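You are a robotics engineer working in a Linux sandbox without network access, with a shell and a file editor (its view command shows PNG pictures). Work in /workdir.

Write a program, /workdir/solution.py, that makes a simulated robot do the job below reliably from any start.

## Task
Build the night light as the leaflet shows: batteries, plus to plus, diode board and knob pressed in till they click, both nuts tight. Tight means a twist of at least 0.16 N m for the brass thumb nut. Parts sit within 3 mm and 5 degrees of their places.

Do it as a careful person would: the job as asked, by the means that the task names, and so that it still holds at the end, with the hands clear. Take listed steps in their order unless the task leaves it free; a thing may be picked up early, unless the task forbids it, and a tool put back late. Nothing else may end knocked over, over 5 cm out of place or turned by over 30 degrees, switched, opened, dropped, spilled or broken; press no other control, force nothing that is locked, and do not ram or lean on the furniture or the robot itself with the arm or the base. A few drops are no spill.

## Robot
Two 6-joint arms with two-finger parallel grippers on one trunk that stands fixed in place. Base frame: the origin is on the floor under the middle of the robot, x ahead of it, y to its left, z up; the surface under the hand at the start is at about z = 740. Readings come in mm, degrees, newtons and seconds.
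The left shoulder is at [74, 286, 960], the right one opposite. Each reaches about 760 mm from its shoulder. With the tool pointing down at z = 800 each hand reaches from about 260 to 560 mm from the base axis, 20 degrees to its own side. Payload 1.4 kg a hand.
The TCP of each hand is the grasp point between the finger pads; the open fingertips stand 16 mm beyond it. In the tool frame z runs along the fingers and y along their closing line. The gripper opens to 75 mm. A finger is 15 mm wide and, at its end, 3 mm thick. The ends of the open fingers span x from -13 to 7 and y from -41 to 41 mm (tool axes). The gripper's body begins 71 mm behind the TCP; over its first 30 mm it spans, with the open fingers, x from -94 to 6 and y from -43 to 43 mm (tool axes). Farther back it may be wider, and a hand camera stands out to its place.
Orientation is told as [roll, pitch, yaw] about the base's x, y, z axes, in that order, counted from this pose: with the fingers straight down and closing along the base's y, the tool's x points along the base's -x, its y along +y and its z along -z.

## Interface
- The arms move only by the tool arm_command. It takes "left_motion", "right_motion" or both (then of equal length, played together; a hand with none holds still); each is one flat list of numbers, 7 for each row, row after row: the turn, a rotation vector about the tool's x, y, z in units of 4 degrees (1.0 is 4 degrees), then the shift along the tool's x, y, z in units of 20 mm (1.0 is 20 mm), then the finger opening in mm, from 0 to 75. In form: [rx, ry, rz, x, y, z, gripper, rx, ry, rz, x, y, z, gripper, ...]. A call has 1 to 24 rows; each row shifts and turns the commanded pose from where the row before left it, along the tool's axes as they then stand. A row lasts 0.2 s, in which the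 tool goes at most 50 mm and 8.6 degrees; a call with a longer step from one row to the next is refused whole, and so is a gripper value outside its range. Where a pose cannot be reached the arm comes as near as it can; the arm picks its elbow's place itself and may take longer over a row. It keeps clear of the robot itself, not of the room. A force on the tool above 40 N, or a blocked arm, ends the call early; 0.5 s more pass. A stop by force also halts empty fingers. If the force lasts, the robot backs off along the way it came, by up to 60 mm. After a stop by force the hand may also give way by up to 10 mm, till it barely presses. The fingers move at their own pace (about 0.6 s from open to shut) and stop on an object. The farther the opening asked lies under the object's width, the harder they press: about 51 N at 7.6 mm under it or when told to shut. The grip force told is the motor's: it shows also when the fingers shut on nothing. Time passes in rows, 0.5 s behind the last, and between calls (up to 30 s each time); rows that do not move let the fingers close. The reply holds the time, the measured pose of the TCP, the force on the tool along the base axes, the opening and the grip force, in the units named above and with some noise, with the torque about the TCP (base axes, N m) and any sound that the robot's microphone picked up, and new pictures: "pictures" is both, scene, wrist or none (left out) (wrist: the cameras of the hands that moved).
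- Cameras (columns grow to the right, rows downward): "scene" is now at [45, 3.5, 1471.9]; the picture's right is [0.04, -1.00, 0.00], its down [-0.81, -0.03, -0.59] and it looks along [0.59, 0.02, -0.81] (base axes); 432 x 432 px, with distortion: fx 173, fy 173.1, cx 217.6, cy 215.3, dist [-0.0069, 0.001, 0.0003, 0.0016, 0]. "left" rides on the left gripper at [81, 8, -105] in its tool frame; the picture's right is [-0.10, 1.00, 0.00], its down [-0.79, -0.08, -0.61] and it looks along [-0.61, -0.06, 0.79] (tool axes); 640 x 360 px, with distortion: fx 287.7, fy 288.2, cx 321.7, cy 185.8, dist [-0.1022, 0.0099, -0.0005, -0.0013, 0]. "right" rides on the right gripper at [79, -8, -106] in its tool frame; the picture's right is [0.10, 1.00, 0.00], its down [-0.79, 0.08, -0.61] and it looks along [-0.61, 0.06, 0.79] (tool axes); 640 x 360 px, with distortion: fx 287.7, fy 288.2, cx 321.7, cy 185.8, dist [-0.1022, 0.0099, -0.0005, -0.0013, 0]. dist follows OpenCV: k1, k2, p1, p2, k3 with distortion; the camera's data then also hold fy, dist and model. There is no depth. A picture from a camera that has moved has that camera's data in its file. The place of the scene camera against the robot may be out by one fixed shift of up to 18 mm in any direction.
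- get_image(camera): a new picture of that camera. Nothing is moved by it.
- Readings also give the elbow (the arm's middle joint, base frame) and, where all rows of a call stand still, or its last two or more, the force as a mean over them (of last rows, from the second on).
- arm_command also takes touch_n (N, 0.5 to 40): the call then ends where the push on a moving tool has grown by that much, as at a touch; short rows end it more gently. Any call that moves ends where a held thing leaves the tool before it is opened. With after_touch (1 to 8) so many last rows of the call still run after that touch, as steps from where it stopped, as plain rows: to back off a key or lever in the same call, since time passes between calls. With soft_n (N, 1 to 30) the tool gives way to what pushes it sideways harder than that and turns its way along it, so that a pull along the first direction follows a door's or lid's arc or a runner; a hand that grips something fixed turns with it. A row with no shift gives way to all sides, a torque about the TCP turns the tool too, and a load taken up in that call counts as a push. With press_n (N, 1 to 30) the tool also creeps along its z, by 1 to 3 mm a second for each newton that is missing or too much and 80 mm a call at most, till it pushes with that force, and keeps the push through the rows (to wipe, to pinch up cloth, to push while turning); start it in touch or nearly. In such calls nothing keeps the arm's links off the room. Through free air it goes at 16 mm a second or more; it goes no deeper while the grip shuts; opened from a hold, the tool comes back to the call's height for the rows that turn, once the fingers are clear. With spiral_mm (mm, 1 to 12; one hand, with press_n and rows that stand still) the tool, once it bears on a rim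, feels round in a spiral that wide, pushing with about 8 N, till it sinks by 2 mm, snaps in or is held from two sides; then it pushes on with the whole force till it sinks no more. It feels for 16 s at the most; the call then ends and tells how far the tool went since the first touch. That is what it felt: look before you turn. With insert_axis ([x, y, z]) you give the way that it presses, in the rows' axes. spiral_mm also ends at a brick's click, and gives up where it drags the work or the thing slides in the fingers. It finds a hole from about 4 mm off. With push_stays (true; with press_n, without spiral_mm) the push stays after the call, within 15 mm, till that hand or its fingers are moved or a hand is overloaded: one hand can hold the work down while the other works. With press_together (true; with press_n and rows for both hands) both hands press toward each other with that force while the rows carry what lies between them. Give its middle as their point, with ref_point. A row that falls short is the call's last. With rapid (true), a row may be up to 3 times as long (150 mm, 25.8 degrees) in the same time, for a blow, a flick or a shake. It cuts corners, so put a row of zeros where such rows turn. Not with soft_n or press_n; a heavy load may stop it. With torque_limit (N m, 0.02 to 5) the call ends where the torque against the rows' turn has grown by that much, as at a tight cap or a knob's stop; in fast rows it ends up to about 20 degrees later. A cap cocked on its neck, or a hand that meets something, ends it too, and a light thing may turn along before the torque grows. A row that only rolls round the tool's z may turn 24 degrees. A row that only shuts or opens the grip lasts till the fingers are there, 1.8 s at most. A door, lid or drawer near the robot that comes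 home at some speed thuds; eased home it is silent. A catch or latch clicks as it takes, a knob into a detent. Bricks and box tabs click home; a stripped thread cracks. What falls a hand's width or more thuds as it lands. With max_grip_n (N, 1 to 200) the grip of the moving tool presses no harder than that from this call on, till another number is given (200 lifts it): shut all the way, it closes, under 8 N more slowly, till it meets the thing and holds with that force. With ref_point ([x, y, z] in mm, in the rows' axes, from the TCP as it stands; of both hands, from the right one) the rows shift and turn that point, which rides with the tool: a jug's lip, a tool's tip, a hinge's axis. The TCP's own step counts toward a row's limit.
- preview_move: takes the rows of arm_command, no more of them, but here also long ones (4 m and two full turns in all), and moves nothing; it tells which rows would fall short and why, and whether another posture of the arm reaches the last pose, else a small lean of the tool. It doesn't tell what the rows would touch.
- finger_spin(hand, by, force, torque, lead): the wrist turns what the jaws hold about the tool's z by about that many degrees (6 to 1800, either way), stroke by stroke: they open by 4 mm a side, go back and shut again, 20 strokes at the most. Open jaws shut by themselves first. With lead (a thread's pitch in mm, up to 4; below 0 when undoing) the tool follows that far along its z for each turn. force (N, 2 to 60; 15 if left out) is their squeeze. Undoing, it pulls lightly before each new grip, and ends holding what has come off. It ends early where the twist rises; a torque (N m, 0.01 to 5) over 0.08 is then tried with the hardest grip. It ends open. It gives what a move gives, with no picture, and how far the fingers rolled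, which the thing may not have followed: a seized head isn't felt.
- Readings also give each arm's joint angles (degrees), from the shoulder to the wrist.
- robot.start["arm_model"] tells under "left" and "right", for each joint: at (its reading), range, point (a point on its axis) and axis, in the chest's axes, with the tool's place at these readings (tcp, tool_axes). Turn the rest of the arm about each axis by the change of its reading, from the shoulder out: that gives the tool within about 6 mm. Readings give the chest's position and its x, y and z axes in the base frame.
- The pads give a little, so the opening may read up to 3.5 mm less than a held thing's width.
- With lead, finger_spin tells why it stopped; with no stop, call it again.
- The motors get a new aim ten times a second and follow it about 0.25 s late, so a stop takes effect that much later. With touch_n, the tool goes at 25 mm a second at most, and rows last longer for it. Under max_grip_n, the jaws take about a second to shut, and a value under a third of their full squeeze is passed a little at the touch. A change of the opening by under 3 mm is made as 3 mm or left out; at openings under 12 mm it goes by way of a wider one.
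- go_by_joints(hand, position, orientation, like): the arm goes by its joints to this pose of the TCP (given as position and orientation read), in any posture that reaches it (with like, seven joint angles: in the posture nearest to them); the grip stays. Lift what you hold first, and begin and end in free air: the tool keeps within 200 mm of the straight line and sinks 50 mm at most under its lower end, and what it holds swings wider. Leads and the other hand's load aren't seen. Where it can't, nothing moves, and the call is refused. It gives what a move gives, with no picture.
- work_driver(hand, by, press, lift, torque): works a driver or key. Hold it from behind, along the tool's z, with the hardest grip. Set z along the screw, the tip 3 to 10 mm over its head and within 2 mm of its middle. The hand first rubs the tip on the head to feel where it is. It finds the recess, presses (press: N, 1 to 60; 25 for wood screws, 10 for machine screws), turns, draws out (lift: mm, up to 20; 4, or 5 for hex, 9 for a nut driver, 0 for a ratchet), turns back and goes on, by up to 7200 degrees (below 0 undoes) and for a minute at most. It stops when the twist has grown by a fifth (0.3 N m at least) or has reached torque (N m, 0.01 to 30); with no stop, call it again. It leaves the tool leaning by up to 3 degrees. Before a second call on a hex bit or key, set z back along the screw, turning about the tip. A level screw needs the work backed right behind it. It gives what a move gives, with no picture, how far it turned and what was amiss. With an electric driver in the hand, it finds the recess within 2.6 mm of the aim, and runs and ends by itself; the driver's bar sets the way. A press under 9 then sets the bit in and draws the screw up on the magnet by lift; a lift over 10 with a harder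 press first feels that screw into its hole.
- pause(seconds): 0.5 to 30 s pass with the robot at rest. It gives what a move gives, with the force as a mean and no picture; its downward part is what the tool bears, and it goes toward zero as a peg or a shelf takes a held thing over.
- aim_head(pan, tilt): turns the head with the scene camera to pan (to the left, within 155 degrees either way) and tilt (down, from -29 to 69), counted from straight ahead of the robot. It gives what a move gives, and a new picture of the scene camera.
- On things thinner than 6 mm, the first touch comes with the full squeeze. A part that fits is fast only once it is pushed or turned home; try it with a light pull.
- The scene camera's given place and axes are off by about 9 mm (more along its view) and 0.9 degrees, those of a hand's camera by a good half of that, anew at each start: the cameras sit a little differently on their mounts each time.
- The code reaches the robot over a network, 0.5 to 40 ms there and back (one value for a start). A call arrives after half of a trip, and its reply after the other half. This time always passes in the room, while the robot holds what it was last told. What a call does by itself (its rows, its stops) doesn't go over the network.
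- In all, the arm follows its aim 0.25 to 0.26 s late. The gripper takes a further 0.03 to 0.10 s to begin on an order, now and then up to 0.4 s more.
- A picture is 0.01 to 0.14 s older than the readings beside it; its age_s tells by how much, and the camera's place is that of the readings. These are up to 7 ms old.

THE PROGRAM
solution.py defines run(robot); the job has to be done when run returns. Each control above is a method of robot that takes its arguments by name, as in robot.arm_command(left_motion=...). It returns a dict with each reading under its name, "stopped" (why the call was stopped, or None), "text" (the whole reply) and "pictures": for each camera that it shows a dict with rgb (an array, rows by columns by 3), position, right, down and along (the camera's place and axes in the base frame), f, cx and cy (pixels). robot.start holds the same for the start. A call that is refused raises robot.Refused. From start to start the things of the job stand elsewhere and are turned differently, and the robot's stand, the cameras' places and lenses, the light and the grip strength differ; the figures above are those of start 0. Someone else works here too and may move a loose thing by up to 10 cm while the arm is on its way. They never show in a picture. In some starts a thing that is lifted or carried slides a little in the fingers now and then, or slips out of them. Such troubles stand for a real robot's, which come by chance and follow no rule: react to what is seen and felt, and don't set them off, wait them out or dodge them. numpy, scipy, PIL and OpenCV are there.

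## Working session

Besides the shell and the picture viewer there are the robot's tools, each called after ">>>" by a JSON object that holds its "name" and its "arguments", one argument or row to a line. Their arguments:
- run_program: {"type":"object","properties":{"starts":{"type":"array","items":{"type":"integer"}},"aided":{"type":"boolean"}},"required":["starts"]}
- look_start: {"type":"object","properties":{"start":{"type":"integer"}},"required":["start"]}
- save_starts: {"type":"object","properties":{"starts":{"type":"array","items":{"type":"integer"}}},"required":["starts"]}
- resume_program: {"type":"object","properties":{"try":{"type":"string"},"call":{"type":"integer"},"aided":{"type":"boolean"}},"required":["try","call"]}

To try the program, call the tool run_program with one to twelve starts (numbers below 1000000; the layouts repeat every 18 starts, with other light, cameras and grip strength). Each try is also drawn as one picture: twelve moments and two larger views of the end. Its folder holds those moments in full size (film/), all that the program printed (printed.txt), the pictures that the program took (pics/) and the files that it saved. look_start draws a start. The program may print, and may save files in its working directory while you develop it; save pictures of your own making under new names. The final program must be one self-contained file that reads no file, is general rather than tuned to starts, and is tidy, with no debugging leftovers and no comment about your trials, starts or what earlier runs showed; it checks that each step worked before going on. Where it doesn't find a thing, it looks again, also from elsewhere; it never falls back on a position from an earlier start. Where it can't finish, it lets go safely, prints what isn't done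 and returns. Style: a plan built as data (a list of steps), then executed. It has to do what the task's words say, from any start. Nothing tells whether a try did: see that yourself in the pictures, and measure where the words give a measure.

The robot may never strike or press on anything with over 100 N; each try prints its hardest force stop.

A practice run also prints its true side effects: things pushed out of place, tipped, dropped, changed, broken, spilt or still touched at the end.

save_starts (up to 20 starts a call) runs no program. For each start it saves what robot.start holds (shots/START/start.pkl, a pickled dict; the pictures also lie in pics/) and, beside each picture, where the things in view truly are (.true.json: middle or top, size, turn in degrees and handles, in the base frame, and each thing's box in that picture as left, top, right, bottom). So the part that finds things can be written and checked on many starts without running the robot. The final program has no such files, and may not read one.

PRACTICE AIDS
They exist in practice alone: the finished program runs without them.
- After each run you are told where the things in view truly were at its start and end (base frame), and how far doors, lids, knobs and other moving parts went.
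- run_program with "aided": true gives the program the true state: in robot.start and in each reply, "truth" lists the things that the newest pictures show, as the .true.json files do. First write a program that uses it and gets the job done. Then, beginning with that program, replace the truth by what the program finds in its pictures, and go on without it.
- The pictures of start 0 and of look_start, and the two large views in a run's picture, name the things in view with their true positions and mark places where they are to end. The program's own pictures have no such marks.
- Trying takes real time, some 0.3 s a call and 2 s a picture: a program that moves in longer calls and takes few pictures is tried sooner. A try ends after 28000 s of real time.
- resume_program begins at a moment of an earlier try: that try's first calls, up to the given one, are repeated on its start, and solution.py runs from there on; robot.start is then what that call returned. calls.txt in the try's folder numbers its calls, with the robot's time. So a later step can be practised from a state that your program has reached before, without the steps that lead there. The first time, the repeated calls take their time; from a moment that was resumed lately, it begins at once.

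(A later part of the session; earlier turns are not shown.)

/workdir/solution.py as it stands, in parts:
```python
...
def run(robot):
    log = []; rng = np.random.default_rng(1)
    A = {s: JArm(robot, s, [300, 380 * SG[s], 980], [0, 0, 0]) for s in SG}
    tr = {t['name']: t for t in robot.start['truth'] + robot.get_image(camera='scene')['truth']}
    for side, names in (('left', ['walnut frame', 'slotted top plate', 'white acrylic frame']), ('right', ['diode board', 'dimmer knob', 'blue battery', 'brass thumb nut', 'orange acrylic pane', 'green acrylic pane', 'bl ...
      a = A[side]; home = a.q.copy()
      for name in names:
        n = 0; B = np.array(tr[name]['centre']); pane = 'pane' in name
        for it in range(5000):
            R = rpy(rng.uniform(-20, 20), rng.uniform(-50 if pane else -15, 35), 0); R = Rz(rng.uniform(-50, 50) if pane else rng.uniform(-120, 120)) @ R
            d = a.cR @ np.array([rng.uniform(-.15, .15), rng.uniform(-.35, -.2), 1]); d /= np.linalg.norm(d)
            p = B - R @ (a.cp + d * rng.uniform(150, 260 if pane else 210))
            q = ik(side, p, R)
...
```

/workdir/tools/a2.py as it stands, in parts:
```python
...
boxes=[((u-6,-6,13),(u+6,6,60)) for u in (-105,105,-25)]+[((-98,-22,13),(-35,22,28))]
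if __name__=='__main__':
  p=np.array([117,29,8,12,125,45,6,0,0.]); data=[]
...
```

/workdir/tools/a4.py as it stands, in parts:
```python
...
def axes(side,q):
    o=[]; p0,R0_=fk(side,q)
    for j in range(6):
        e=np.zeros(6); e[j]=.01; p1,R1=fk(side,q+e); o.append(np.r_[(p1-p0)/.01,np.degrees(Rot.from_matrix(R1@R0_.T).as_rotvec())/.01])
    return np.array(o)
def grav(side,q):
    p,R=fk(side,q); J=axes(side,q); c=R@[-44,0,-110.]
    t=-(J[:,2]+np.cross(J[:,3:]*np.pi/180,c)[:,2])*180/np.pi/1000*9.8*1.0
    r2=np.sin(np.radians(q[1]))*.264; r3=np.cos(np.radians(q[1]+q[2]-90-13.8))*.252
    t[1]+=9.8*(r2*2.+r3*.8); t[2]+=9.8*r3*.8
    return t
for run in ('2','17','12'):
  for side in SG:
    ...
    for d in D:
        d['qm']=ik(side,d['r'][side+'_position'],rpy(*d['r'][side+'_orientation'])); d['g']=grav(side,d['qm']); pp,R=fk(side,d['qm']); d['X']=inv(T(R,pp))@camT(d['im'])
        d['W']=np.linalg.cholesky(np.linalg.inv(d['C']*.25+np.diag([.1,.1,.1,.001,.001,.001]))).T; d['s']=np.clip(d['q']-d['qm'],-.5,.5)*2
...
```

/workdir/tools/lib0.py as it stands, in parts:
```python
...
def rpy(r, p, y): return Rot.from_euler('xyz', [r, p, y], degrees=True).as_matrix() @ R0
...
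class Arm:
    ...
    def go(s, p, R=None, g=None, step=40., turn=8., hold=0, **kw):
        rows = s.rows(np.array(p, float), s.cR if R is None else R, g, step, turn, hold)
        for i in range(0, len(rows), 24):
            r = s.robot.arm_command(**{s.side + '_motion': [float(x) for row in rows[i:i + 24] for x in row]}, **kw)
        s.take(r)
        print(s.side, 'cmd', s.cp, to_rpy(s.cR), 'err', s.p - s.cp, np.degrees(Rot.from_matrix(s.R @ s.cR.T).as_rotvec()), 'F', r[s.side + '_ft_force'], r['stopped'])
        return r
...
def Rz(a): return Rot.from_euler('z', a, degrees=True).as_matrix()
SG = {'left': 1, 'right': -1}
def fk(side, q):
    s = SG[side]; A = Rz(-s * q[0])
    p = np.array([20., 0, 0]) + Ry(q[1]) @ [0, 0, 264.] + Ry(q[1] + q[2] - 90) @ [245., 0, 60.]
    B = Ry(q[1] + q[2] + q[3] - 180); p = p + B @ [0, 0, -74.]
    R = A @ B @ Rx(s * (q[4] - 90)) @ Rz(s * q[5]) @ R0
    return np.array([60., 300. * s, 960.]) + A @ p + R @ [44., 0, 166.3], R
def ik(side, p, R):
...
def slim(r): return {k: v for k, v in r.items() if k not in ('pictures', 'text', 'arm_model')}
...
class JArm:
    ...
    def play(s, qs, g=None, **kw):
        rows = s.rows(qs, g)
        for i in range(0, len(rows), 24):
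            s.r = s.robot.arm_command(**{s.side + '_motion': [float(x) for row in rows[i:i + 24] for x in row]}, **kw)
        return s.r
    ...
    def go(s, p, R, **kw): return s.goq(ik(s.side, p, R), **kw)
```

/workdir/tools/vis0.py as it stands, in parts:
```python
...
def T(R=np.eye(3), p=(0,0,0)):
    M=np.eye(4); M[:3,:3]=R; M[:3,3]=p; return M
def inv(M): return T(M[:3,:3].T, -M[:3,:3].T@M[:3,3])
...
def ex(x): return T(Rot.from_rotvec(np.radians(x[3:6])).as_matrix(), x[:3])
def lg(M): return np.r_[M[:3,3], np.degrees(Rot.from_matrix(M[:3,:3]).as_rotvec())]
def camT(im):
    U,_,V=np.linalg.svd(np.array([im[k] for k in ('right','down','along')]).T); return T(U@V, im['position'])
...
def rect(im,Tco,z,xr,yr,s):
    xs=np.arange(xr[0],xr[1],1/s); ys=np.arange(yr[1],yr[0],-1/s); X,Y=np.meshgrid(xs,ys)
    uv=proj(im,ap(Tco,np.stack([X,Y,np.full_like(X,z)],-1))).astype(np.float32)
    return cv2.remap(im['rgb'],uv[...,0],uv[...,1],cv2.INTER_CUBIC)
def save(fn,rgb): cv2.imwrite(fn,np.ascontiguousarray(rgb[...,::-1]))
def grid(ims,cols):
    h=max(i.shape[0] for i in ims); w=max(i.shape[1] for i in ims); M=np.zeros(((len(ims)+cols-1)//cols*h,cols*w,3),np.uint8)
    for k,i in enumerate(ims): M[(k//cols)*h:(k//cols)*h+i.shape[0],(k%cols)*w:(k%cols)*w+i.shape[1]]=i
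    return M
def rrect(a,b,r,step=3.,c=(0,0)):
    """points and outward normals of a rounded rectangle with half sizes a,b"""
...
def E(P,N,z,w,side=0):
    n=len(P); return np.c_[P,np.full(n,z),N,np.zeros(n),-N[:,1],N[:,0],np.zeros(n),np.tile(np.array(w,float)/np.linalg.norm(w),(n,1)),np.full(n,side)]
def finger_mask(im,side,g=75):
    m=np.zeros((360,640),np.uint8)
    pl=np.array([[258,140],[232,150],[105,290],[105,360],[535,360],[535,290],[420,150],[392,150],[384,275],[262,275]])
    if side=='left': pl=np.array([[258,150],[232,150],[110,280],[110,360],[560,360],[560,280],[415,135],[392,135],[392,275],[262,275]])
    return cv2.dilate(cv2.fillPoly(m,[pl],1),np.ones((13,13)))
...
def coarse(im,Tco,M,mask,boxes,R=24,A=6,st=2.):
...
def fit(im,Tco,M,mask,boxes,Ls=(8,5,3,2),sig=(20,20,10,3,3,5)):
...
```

View /workdir/view/a.png

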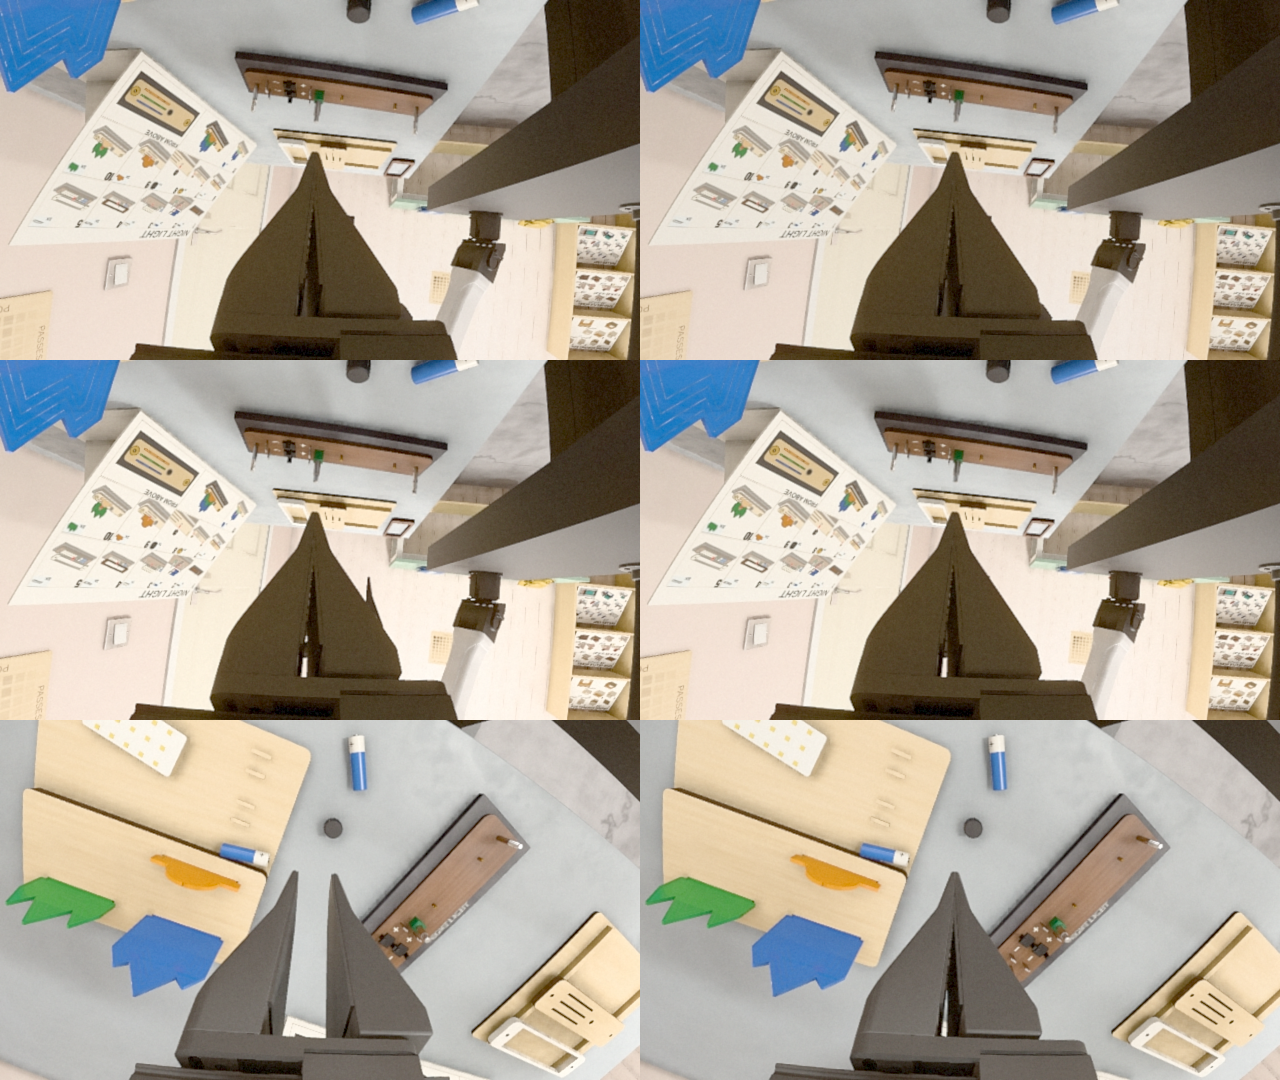

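```bash
cd /workdir; cat > tools/a5.py <<'EOF'
from vis0 import *
log,tr=pickle.load(open('runs/007_start17/log.pkl','rb'))
off={'left':(np.array([0.31,-0.41,-0.95,-0.75,1.37,-1.26]),np.array([0,.04,.37,.56,.74,0]),[-1.26,-1.59,3.03,.19,.2,.28]),'right':(np.array([.89,-2.03,-.57,-2.5,1.09,.61]),np.array([0,.11,.56,.26,1.54,0]),[.56,-1.89,11.32,-.2,1.03,-1.06])}
exec(open('tools/a4.py').read().split("for run in")[0].split("'rb'))")[1])
def cam(l):
    side,_,r,im=l; q=ik(side,r[side+'_position'],rpy(*r[side+'_orientation'])); p,R=fk(side,q); X=inv(T(R,p))@camT(im); o=off[side]
    p,R=fk(side,q+o[0]+o[1]*grav(side,q)); return T(R,p)@X@ex(np.array(o[2]))
def ticks(o,xr,yr,s):
    o=np.ascontiguousarray(o)
    for x in range(int(xr[0]),int(xr[1]),10): cv2.line(o,(int((x-xr[0])*s),0),(int((x-xr[0])*s),8),(255,0,0)); cv2.putText(o,str(x),(int((x-xr[0])*s)-10,20),0,.35,(255,0,0))
    for y in range(int(yr[0]),int(yr[1]),10): cv2.line(o,(0,int((yr[1]-y)*s)),(8,int((yr[1]-y)*s)),(255,0,0)); cv2.putText(o,str(y),(10,int((yr[1]-y)*s)+4),0,.35,(255,0,0))
    return o
if __name__=='__main__':
  out=[]
  for name,a,b,r,w,s in (('walnut frame',117,29,8,[0,-1,-1],5),('slotted top plate',117,29,8,[1,1,.5],5),('white acrylic frame',117,29,8,[0,.3,1],5),('diode board',48,21,4,[0,.3,1],5)):
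    t=tr[name]; c=t['centre']; yaw=t['yaw']
    if name[0:3]=='wal': c=[246,474,745]; yaw=-93
    B=T(Rz(yaw),[c[0],c[1],c[2]+5]); M=E(*rrect(a,b,r),0,w); A=[]
    for l in log:
        if l[1]!=name: continue
        im=l[3]; m=finger_mask(im,l[0]); T0=coarse(im,inv(cam(l))@B,M,m,[],R=8,A=3,st=1.); T1,o,C=fit(im,T0,M,m,[],(3,2),sig=(5,5,2,1,1,2))
        print(name,len(o[0]),np.median(abs(o[3])).round(2) if len(o[0]) else 0,lg(inv(B)@cam(l)@T1))
        if len(o[0])<40: continue
        xr=(-120,120); yr=(-30,30); g=rect(im,T1,0,xr,yr,s).astype(np.float32); g[rect(dict(im,rgb=(1-m)*255),T1,0,xr,yr,s)<250]=np.nan; A.append(g)
    out.append(ticks(np.clip(np.nan_to_num(np.nanmedian(A,0)),0,255).astype(np.uint8),xr,yr,s))
  save('view/a.png',grid(out,1))
EOF
python3 tools/a5.py 2>/dev/null
cat tools/lib0.py > solution.py; cat >> solution.py <<'EOF'
def run(robot):
    log = []
    A = {s: JArm(robot, s, [300, 380 * SG[s], 980], [0, 0, 0]) for s in SG}
    A['right'].go([330, -170, 940], rpy(0, -55, 80), g=75)
    for yaw, g, z in ((0, 75, 860), (0, 15, 860), (-90, 75, 860), (-90, 15, 860), (0, 15, 820), (-90, 15, 820), (55, 15, 860)):
        r = A['left'].go([330, 60, z], rpy(0, 0, yaw), g=g, hold=4); log.append(('right', 'other', slim(r), robot.get_image(camera='right')['pictures']['right']))
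    A['left'].go([300, 380, 980], rpy(0, 0, 0))
    A['right'].go([330, -170, 990], rpy(0, -30, 0), g=75)
    for y in (-250, -320, -390):
        r = A['right'].go([420, y, 900], rpy(0, -35, 0), hold=2); log.append(('right', 'pane', slim(r), robot.get_image(camera='right')['pictures']['right']))
    for y in (-250, -390):
        r = A['right'].go([370, y, 815], rpy(0, -35, 0), hold=2); log.append(('right', 'pane', slim(r), robot.get_image(camera='right')['pictures']['right']))
    pickle.dump((log, 0), open('log.pkl', 'wb'))
EOF
```

```text
walnut frame 95 0.09 [-1.3  3.5 -0.8 -0.2  0.9  1.1]
walnut frame 68 0.36 [-8.2  1.4 -0.6 -0.9 -0.   0.6]
walnut frame 132 0.08 [-7.8 -0.3 -2.5 -0.   0.9  0.1]
walnut frame 57 0.11 [-0.  -0.3 -4.8  1.3  1.8 -0.3]
walnut frame 112 0.17 [-1.4 -1.3  3.5 -0.8  1.5 -0.5]
walnut frame 83 0.11 [-5.6  1.8 -1.5  0.1  1.1 -0.5]
slotted top plate 128 0.06 [-2.9  0.2 -2.4 -0.3  0.3 -0.1]
slotted top plate 108 0.06 [-0.6 -2.6 -2.2 -1.2  0.9  0.4]
slotted top plate 124 0.08 [-4.1 -1.8 -4.3 -0.1  0.6 -0.6]
slotted top plate 92 0.06 [-2.5  2.5 -1.1 -0.1  0.4 -0.3]
slotted top plate 93 0.08 [ 2.7  0.4 -2.9  0.2 -0.  -0.1]
slotted top plate 157 0.07 [-7.7 -5.   1.  -4.6  0.6  0.3]
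white acrylic frame 105 0.07 [-8.2 -0.9 -1.9 -0.5  0.7 -0.3]
white acrylic frame 106 0.04 [-1.9 -3.6 -4.2 -1.   0.7  0.5]
white acrylic frame 131 0.06 [-5.6 -1.7 -2.4 -1.   0.6 -0.1]
white acrylic frame 104 0.11 [-10.8  -0.2  -0.7  -0.6  -1.3  -1.4]
white acrylic frame 139 0.09 [-4.8 -0.  -2.7  0.1  0.4 -0.4]
white acrylic frame 128 0.08 [-2.9 -1.5 -4.9 -0.9  1.   0.6]
diode board 77 0.07 [ 3.  -6.  -0.2 -0.5 -0.2 -0.3]
diode board 83 0.06 [ 1.5 -4.5 -0.6 -0.5 -0.  -1. ]
diode board 92 0.06 [ 1.9 -3.2 -1.9 -1.   0.2 -1.3]
diode board 92 0.06 [ 2.4 -1.8 -0.4 -0.9  0.7 -0.7]
diode board 76 0.08 [ 3.  -5.9  0.  -1.   0.3 -0.7]
diode board 92 0.05 [ 1.3 -3.6 -1.8 -0.4  0.  -0.8]
```

View /workdir/view/a.png

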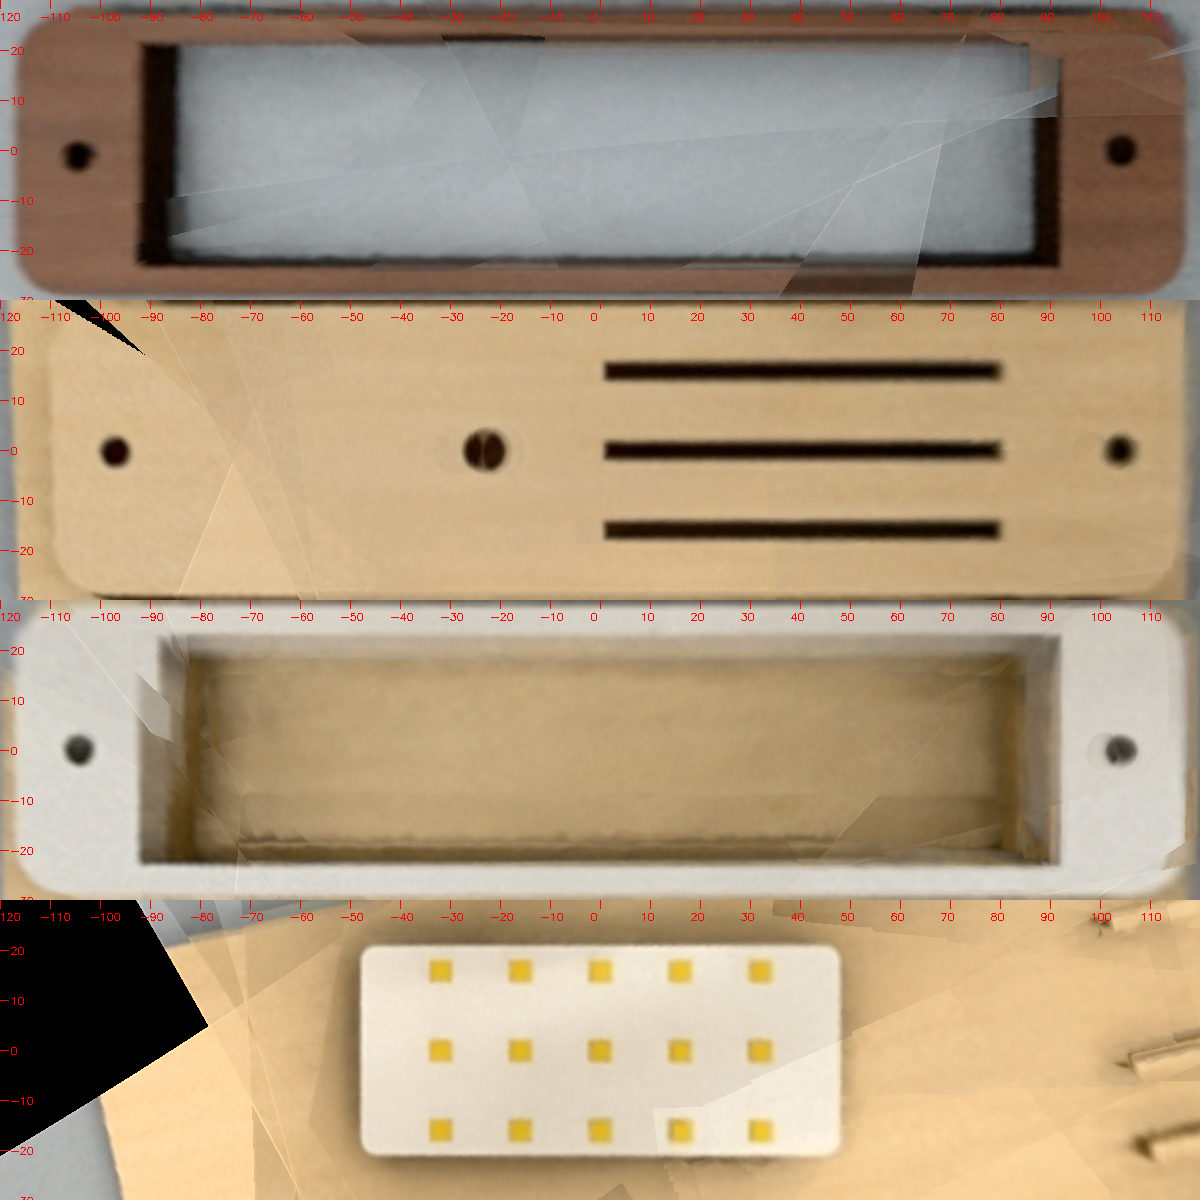

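>>> {"name": "run_program", "arguments": {
  "starts": [17],
  "aided": true
}}

```text
start 17: the program ran to its end; ended at 46 s after 30 calls; force stops 0; side effects: none; picture: runs/008_start17/film.png
truly, at the start (base frame, mm): night light base middle [366.0, -11.0, 769.0], turned 167.0 degrees; walnut frame middle [306.0, 451.0, 755.0], turned -86.0 degrees; white acrylic frame middle [503.0, 332.0, 761.0], turned -97.0 degrees; slotted top plate middle [414.0, 343.0, 761.0], turned -97.0 degrees; orange acrylic pane middle [432.0, -261.0, 775.0], turned -87.0 degrees; green acrylic pane middle [514.0, -385.0, 793.0], turned -87.0 degrees; blue acrylic pane middle [507.0, -257.0, 810.0], turned -87.0 degrees; diode board middle [329.0, -362.0, 751.0], turned 81.0 degrees; dimmer knob middle [336.0, -151.0, 747.0], turned -100.0 degrees; blue battery middle [399.0, -223.0, 753.0], turned 101.0 degrees; blue battery middle [269.0, -157.0, 747.0], turned -148.0 degrees; brass thumb nut middle [233.0, -311.0, 747.0], turned 168.0 degrees; brass thumb nut middle [244.0, -435.0, 747.0], turned 56.0 degrees; pane parts board middle [416.0, -328.0, 750.0], turned -87.0 degrees; frame parts board middle [414.0, 343.0, 748.0], turned -97.0 degrees
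truly, at the end (base frame, mm): night light base middle [366.0, -11.0, 769.0], turned 167.0 degrees; walnut frame middle [306.0, 451.0, 755.0], turned -86.0 degrees; white acrylic frame middle [503.0, 332.0, 761.0], turned -97.0 degrees; slotted top plate middle [414.0, 343.0, 761.0], turned -97.0 degrees; orange acrylic pane middle [432.0, -261.0, 775.0], turned -87.0 degrees; green acrylic pane middle [514.0, -385.0, 793.0], turned -87.0 degrees; blue acrylic pane middle [507.0, -257.0, 810.0], turned -87.0 degrees; diode board middle [329.0, -362.0, 751.0], turned 81.0 degrees; dimmer knob middle [336.0, -151.0, 747.0], turned -100.0 degrees; blue battery middle [399.0, -223.0, 753.0], turned 101.0 degrees; blue battery middle [269.0, -157.0, 747.0], turned -148.0 degrees; brass thumb nut middle [233.0, -311.0, 747.0], turned 168.0 degrees; brass thumb nut middle [244.0, -435.0, 747.0], turned 56.0 degrees; pane parts board middle [416.0, -328.0, 750.0], turned -87.0 degrees; frame parts board middle [414.0, 343.0, 748.0], turned -97.0 degrees
```

```bash
cd /workdir
cat > tools/a6.py <<'EOF'
from a5 import *
log,_=pickle.load(open('runs/008_start17/log.pkl','rb'))
out=[]
for k,ax in ((1,'x'),(3,'y'),(2,'y')):
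    l=log[k]; r=l[2]; q=ik('left',r['left_position'],rpy(*r['left_orientation'])); o=off['left']; p,R=fk('left',q+o[0]+o[1]*grav('left',q))
    F=T(R,p)@(T(np.array([[1,0,0],[0,0,1],[0,-1,0.]]).T) if ax=='x' else T(np.array([[0,1,0],[0,0,1],[1,0,0.]]).T))
    im=dict(l[3]); im['rgb']=((im['rgb']/255.)**.55*255).astype(np.uint8); xr=(-120,120) if ax=='x' else (-80,80); yr=(-180,30)
    out.append(ticks(rect(im,inv(cam(l))@F,0,xr,yr,2.6),xr,yr,2.6))
a=np.hstack(out)
b=grid([cv2.resize(l[3]['rgb'][::-1,::-1],None,fx=.75,fy=.75,interpolation=cv2.INTER_AREA) for l in (log[0],log[6],log[7],log[9],log[10],log[11])],3)
save('view/a.png',grid([a,b],1))
EOF
python3 tools/a6.py
```

```text
(no output)
```

View /workdir/view/a.png

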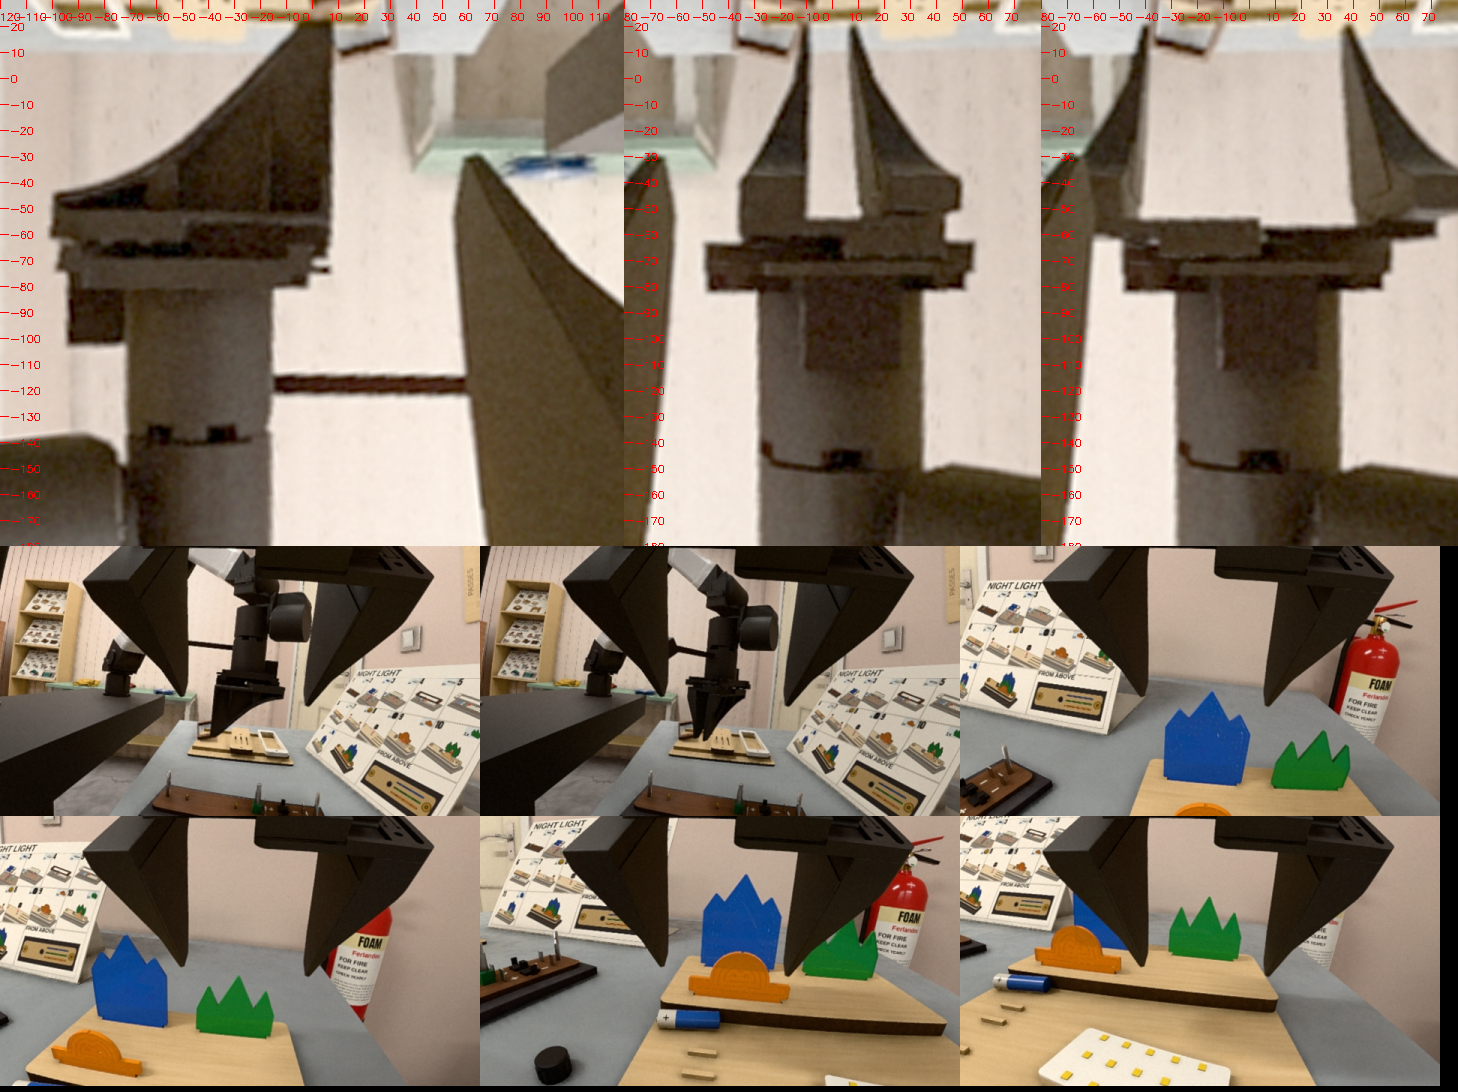

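```bash
cd /workdir
cat > tools/a6.py <<'EOF'
from a5 import *
log2,_=pickle.load(open('runs/008_start17/log.pkl','rb'))
out=[]
for k,name in ((10,'orange'),(7,'green'),(7,'blue')):
    l=log2[k]; t=tr[name+' acrylic pane']; F=T(Rz(t['yaw']),[*t['centre'][:2],746])@T(np.array([[1,0,0],[0,0,1],[0,-1,0.]]).T)
    xr=(-60,60); yr=(-10,140); out.append(ticks(rect(l[3],inv(cam(l))@F,2,xr,yr,4),xr,yr,4))
im=cv2.imread('runs/003_start2/pics/023_right.png')[::-1,::-1,::-1]; im2=cv2.imread('runs/003_start2/pics/014_right.png')[::-1,::-1,::-1]
b=np.hstack([cv2.resize(x,None,fx=3,fy=3,interpolation=cv2.INTER_CUBIC) for x in (im[205:345,310:510],im2[205:345,380:640])])
save('view/a.png',grid([np.hstack(out),b],1)[:1020])
EOF
python3 tools/a6.py
```

```text
(no output)
```

View /workdir/view/a.png

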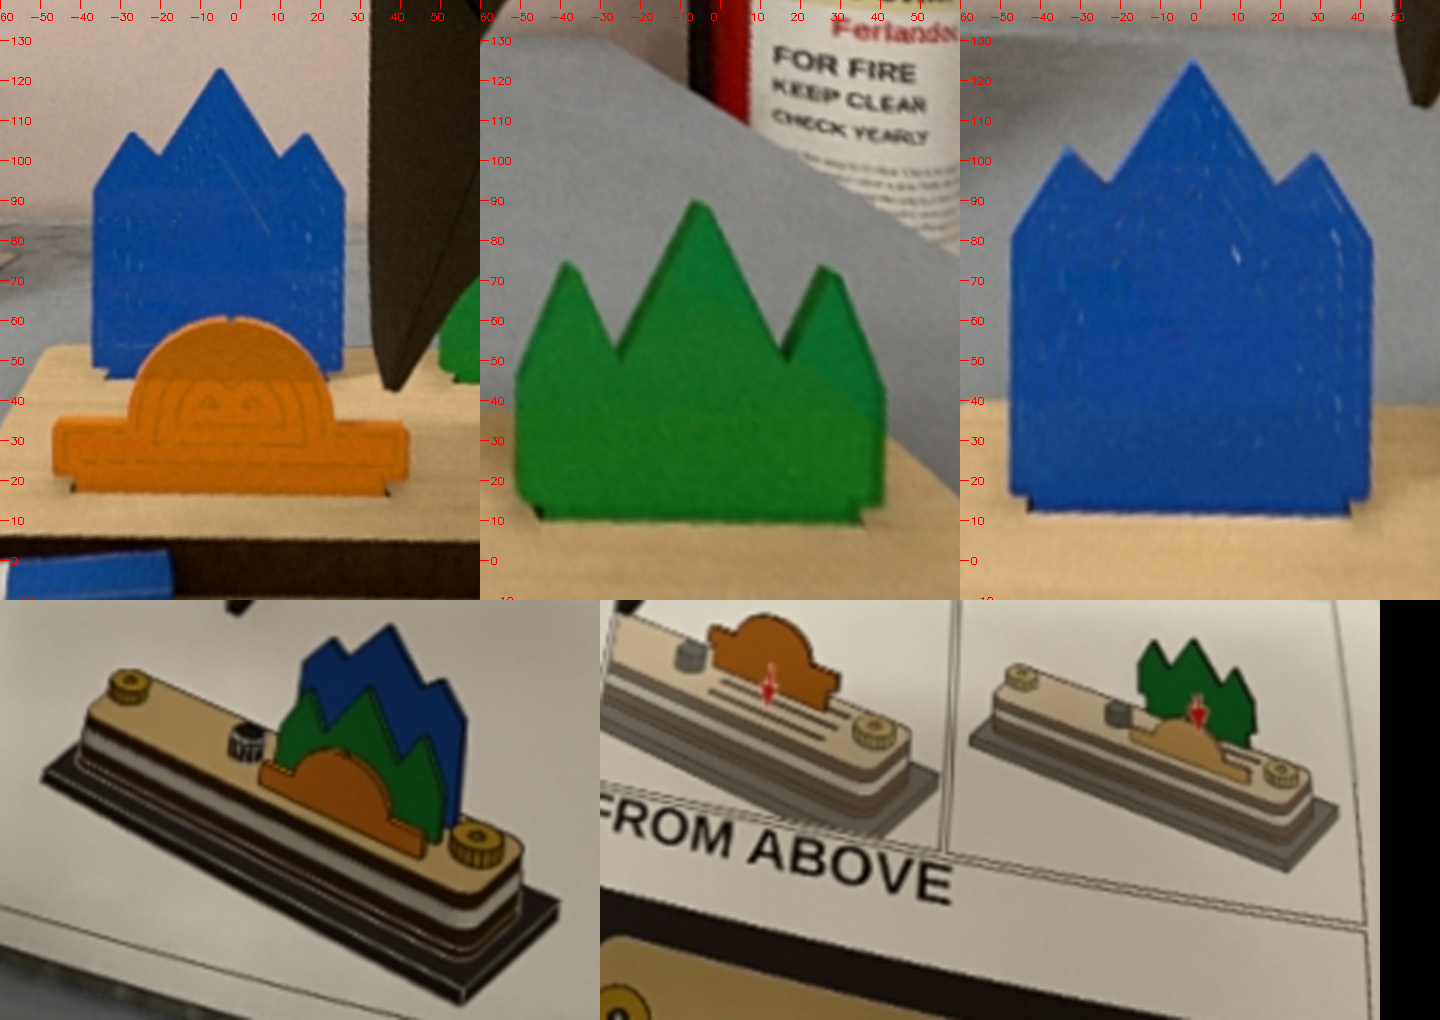

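```bash
cd /workdir
cat tools/lib0.py > solution.py; cat >> solution.py <<'EOF'
def run(robot):
    np.set_printoptions(precision=2)
    log = []; rng = np.random.default_rng(0)
    robot.go_by_joints(hand='left', position=[300, 380, 980], orientation=[0, 0, 0])
    a = JArm(robot, 'right', [350, -30, 880], [0, 0, 90]); q0 = a.q.copy()
    rd = lambda: ik('right', a.r['right_position'], rpy(*a.r['right_orientation']))
    D = np.array([.55, 1.7, .9, 1.2, 1.4, .9])
    def rec(tag, *x): log.append((tag, a.q.copy(), rd(), a.r['time_s'], a.r['right_ft_force'], x))
    def dither(c, amps, rep=1):
        a.play([c + D * k * (-1) ** i for i, k in enumerate(amps) for _ in range(rep)] + [c], rapid=True)
    for name, amps, rep in (('d1', np.linspace(1.8, .8, 12), 1), ('d2', np.linspace(1.5, .9, 10), 2), ('d3', np.linspace(1.5, 1., 22), 1), ('d4', np.linspace(1.3, .9, 6), 1)):
        for k in range(12):
            c = q0 + rng.uniform(-.5, .5, 6); dither(c, amps, rep); rec(name)
    for j in range(6):
        for k in (1, 1.2, 1.4, 1.6, 1.8, 2.):
            for s in (1, 1, 1, -1, -1, -1):
                b = rd(); c = b.copy(); e = c.copy(); e[j] += s * k * D[j]
                a.play([c, e, c], rapid=True); rec('pulse', j, s * k, b)
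    for k in range(30):
        t = q0 + rng.uniform(-.5, .5, 6); s = np.ones(6) * (1 if k < 15 else -1)
        a.play([t - s * (D + .7)] * 2 + [t + s * (D - x) for x in (1, .7, .4, .2, 0)], rapid=True); rec('oneside', t)
    for k in range(5):
        a.r = robot.pause(seconds=2); rec('pause')
    pickle.dump(log, open('log.pkl', 'wb'))
EOF
cat > tools/a7.py <<'EOF'
from vis0 import *
import glob
np.set_printoptions(precision=2)
for f in sorted(glob.glob(sys.argv[1]+'*/log.pkl')):
  log=pickle.load(open(f,'rb')); print(f)
  for n in ('d1','d2','d3','d4'):
    e=np.array([l[2]-l[1] for l in log if l[0]==n]); P=np.array([fk('right',l[2])[0]-fk('right',l[1])[0] for l in log if l[0]==n]); print(n,e.mean(0),e[1:].std(0),P[1:].std(0))
  for j in range(6):
    print(j,np.array([(l[2]-l[5][2])[j] for l in log if l[0]=='pulse' and l[5][0]==j]).round(2).reshape(6,6).tolist())
  O=[l for l in log if l[0]=='oneside']
  for o in (O[1:15],O[16:]):
    e=np.array([l[2]-l[5][0] for l in o]); P=np.array([fk('right',l[2])[0]-fk('right',l[5][0])[0] for l in o]); print('one',e.mean(0),e.std(0),P.std(0))
  print(np.array([l[2]-O[-1][2] for l in log if l[0]=='pause'])[[0,4]])
EOF
```

```text
(no output)
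```

>>> {"name": "run_program", "arguments": {
  "starts": [7]
}}

```text
start 7: the program crashed; ended at 410 s after 252 calls; force stops 0; side effects: none; picture: runs/009_start7/film.png
truly, at the start (base frame, mm): night light base middle [472.0, 153.0, 769.0], turned 131.0 degrees; walnut frame middle [421.0, 585.0, 761.0], turned -94.0 degrees; white acrylic frame middle [633.0, 550.0, 755.0], turned -73.0 degrees; slotted top plate middle [518.0, 489.0, 761.0], turned -90.0 degrees; orange acrylic pane middle [523.0, -79.0, 775.0], turned -90.0 degrees; green acrylic pane middle [598.0, -207.0, 793.0], turned -90.0 degrees; blue acrylic pane middle [598.0, -79.0, 810.0], turned -90.0 degrees; diode board middle [460.0, -226.0, 751.0], turned 116.0 degrees; dimmer knob middle [463.0, -22.0, 753.0], turned 88.0 degrees; blue battery middle [377.0, -25.0, 753.0], turned 155.0 degrees; blue battery middle [393.0, -116.0, 753.0], turned 156.0 degrees; brass thumb nut middle [344.0, -286.0, 747.0], turned -102.0 degrees; brass thumb nut middle [334.0, -165.0, 747.0], turned -50.0 degrees; frame parts board middle [518.0, 489.0, 748.0], turned -90.0 degrees; pane parts board middle [503.0, -145.0, 750.0], turned -90.0 degrees
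truly, at the end (base frame, mm): night light base middle [472.0, 153.0, 769.0], turned 131.0 degrees; walnut frame middle [421.0, 585.0, 761.0], turned -94.0 degrees; white acrylic frame middle [633.0, 550.0, 755.0], turned -73.0 degrees; slotted top plate middle [518.0, 489.0, 761.0], turned -90.0 degrees; orange acrylic pane middle [523.0, -79.0, 775.0], turned -90.0 degrees; green acrylic pane middle [598.0, -207.0, 793.0], turned -90.0 degrees; blue acrylic pane middle [598.0, -79.0, 810.0], turned -90.0 degrees; diode board middle [460.0, -226.0, 751.0], turned 116.0 degrees; dimmer knob middle [463.0, -22.0, 753.0], turned 88.0 degrees; blue battery middle [377.0, -25.0, 753.0], turned 155.0 degrees; blue battery middle [393.0, -116.0, 753.0], turned 156.0 degrees; brass thumb nut middle [344.0, -286.0, 747.0], turned -102.0 degrees; brass thumb nut middle [334.0, -165.0, 747.0], turned -50.0 degrees; frame parts board middle [518.0, 489.0, 748.0], turned -90.0 degrees; pane parts board middle [503.0, -145.0, 750.0], turned -90.0 degrees; night light leaflet middle [787.0, 131.0, 873.0], turned -92.0 degrees
Traceback (most recent call last):
  File "solution.py", line 100, in run
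    b = rd(); c = b.copy(); e = c.copy(); e[j] += s * k * D[j]
                  ^^^^^^
AttributeError: 'NoneType' object has no attribute 'copy'
```

```bash
cd /workdir; python3 tools/a7.py runs/009
```

```text
(no output)
```

```bash
cd /workdir; python3 - <<'EOF'
s=open('solution.py').read()
s=s.replace("""            for s in (1, 1, 1, -1, -1, -1):
                b = rd(); c = b.copy(); e""","""            dither(q0, np.linspace(1.8, .8, 8)); bias = rd() - q0
            for s in (1, 1, 1, -1, -1, -1):
                b = rd(); c = q0.copy(); c[j] = b[j] - bias[j]; e""").replace("for k in (1, 1.2, 1.4, 1.6, 1.8, 2.)","for k in (.8, 1, 1.2, 1.4, 1.6, 1.9)")
s=s.replace("def rec(tag, *x): log.append((tag, a.q.copy(), rd(), a.r['time_s'], a.r['right_ft_force'], x))","def rec(tag, *x): log.append((tag, a.q.copy(), rd(), a.r['time_s'], a.r['right_ft_force'], x)); pickle.dump(log, open('log.pkl', 'wb'))")
s=s.replace("[350, -30, 880]","[350, -30, 860]")
open('solution.py','w').write(s)
EOF
```

```text
(no output)
```

>>> {"name": "run_program", "arguments": {
  "starts": [7]
}}

```text
start 7: the program ran to its end; ended at 581 s after 337 calls; force stops 0; side effects: none; picture: runs/010_start7/film.png
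truly, at the start (base frame, mm): night light base middle [472.0, 153.0, 769.0], turned 131.0 degrees; walnut frame middle [421.0, 585.0, 761.0], turned -94.0 degrees; white acrylic frame middle [633.0, 550.0, 755.0], turned -73.0 degrees; slotted top plate middle [518.0, 489.0, 761.0], turned -90.0 degrees; orange acrylic pane middle [523.0, -79.0, 775.0], turned -90.0 degrees; green acrylic pane middle [598.0, -207.0, 793.0], turned -90.0 degrees; blue acrylic pane middle [598.0, -79.0, 810.0], turned -90.0 degrees; diode board middle [460.0, -226.0, 751.0], turned 116.0 degrees; dimmer knob middle [463.0, -22.0, 753.0], turned 88.0 degrees; blue battery middle [377.0, -25.0, 753.0], turned 155.0 degrees; blue battery middle [393.0, -116.0, 753.0], turned 156.0 degrees; brass thumb nut middle [344.0, -286.0, 747.0], turned -102.0 degrees; brass thumb nut middle [334.0, -165.0, 747.0], turned -50.0 degrees; frame parts board middle [518.0, 489.0, 748.0], turned -90.0 degrees; pane parts board middle [503.0, -145.0, 750.0], turned -90.0 degrees
truly, at the end (base frame, mm): night light base middle [472.0, 153.0, 769.0], turned 131.0 degrees; walnut frame middle [421.0, 585.0, 761.0], turned -94.0 degrees; white acrylic frame middle [633.0, 550.0, 755.0], turned -73.0 degrees; slotted top plate middle [518.0, 489.0, 761.0], turned -90.0 degrees; orange acrylic pane middle [523.0, -79.0, 775.0], turned -90.0 degrees; green acrylic pane middle [598.0, -207.0, 793.0], turned -90.0 degrees; blue acrylic pane middle [598.0, -79.0, 810.0], turned -90.0 degrees; diode board middle [460.0, -226.0, 751.0], turned 116.0 degrees; dimmer knob middle [463.0, -22.0, 753.0], turned 88.0 degrees; blue battery middle [377.0, -25.0, 753.0], turned 155.0 degrees; blue battery middle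 [393.0, -116.0, 753.0], turned 156.0 degrees; brass thumb nut middle [344.0, -286.0, 747.0], turned -102.0 degrees; brass thumb nut middle [334.0, -165.0, 747.0], turned -50.0 degrees; pane parts board middle [503.0, -145.0, 750.0], turned -90.0 degrees; frame parts board middle [518.0, 489.0, 748.0], turned -90.0 degrees
```

```bash
cd /workdir; python3 tools/a7.py runs/010; sed -n '3,5p;60,62p' runs/010*/calls.txt
```

```text
runs/010_start7/log.pkl
d1 [0.11 0.13 0.4  0.03 0.18 0.04] [0.09 0.25 0.23 0.25 0.11 0.19] [1.15 1.24 2.15]
d2 [ 0.08  0.25  0.35 -0.21  0.01  0.11] [0.06 0.11 0.18 0.08 0.07 0.07] [0.79 0.49 0.48]
d3 [ 0.01  0.14  0.28 -0.07  0.15  0.05] [0.1  0.25 0.19 0.15 0.16 0.16] [0.88 1.22 1.97]
d4 [-0.04  0.3   0.   -0.07  0.06  0.02] [0.14 0.24 0.31 0.17 0.17 0.26] [1.44 1.27 1.4 ]
0 [[0.08, 0.03, -0.01, -0.05, 0.0, 0.05], [0.03, 0.05, 0.05, 0.0, 0.01, -0.01], [0.0, 0.03, -0.04, -0.06, -0.02, -0.07], [0.06, 0.04, 0.03, -0.04, -0.01, 0.07], [0.07, 0.07, 0.04, -0.05, -0.07, -0.02], [0.05, -0.01, 0.01, -0.1, -0.13, -0.08]]
1 [[0.0, -0.05, -0.01, -0.0, 0.01, -0.01], [-0.08, 0.08, -0.06, -0.01, -0.03, -0.0], [0.13, -0.02, -0.0, -0.07, -0.01, -0.01], [0.05, 0.02, -0.03, -0.02, 0.0, -0.01], [0.03, 0.04, 0.11, -0.04, -0.01, 0.01], [0.4, 0.3, 0.53, 0.03, -0.26, -0.1]]
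2 [[0.03, -0.04, -0.03, -0.07, 0.03, -0.1], [-0.01, 0.19, -0.07, -0.01, -0.01, -0.07], [-0.02, -0.02, -0.0, -0.07, -0.15, -0.26], [0.03, -0.1, 0.06, 0.01, 0.02, -0.15], [-0.09, 0.13, -0.09, -0.31, 0.02, -0.09], [0.22, 0.27, 0.62, 0.07, 0.09, -0.07]]
3 [[-0.03, -0.02, -0.04, -0.04, 0.09, -0.07], [0.02, -0.04, -0.05, -0.05, 0.03, -0.07], [0.29, 0.03, 0.03, 0.04, -0.07, 0.01], [-0.01, 0.19, -0.08, -0.04, 0.08, -0.16], [0.22, 0.07, 0.18, -0.19, 0.05, 0.0], [0.08, 0.04, -0.0, -0.47, -0.7, -0.49]]
4 [[0.0, 0.0, 0.0, -0.0, -0.0, 0.0], [0.07, 0.0, 0.07, -0.14, -0.07, 0.0], [0.07, 0.0, 0.0, -0.14, -0.07, -0.14], [0.0, -0.0, 0.0, -0.14, -0.14, -0.07], [0.14, 0.22, 0.28, -0.14, -0.21, -0.07], [0.14, 0.07, 0.21, -0.49, -0.57, -0.5]]
5 [[0.03, -0.08, 0.07, 0.0, -0.01, 0.02], [0.0, -0.09, 0.06, -0.0, -0.01, -0.1], [-0.04, -0.04, 0.02, -0.09, 0.02, -0.03], [-0.01, 0.08, 0.09, -0.09, -0.09, -0.1], [0.12, 0.1, 0.12, -0.03, -0.13, -0.24], [0.05, 0.29, 0.2, -0.21, -0.31, -0.24]]
one [-0.11  0.67 -1.39  1.17  0.34 -0.1 ] [0.07 0.15 0.15 0.15 0.1  0.13] [0.66 0.64 0.92]
one [-0.27  0.89 -1.27  0.66 -0.29 -0.4 ] [0.08 0.12 0.18 0.13 0.11 0.08] [0.4  0.64 0.55]
[[ 0.04 -0.04 -0.17 -0.    0.08  0.05]
 [-0.04 -0.11 -0.51  0.05  0.02 -0.04]]
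3 5.7 s arm_command
4 8.9 s arm_command
5 12.0 s arm_command
60 195.5 s arm_command
61 196.6 s arm_command
62 197.7 s arm_command
```

```bash
cd /workdir
cat > tools/a8.py <<'EOF'
from a5 import *
import json
np.set_printoptions(precision=2)
log=pickle.load(open('runs/004_start2/log.pkl','rb'))
E_=[];Tq=[]
for j,q,r,im in log:
    qm=ik('right',r['right_position'],rpy(*r['right_orientation'])); J=axes('right',qm)
    E_.append(np.radians(q-qm)); Tq.append(J[:,:3]@np.array(r['right_ft_force'])*180/np.pi/1000+J[:,3:]@np.array(r['right_torque']))
E_=np.array(E_);Tq=np.array(Tq)
for j in range(6): c=np.polyfit(E_[:,j],Tq[:,j],1); print(j,c,np.corrcoef(E_[:,j],Tq[:,j])[0,1].round(2))
out=[]
for s in range(18):
    d=pickle.load(open(f'shots/{s}/start.pkl','rb')); im=d['pictures']['scene']
    o=rect(im,inv(camT(im))@T(np.array([[0,-1,0],[1,0,0],[0,0,1.]]).T,[0,0,740]),0,(-800,800),(100,900),.25); o=np.ascontiguousarray(o)
    for x in (200,300): cv2.line(o,(0,int((900-x)*.25)),(400,int((900-x)*.25)),(255,0,0))
    cv2.putText(o,str(s),(3,14),0,.5,(255,255,0),2); out.append(o)
save('view/a.png',grid(out,4))
EOF
python3 tools/a8.py
```

```text
0 [-17.09   0.03] -0.39
1 [-3.71  0.03] -0.17
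2 [-33.2    0.34] -0.7
3 [-8.55  0.16] -0.27
4 [-3.23  0.02] -0.34
5 [-2.79 -0.01] -0.46
```

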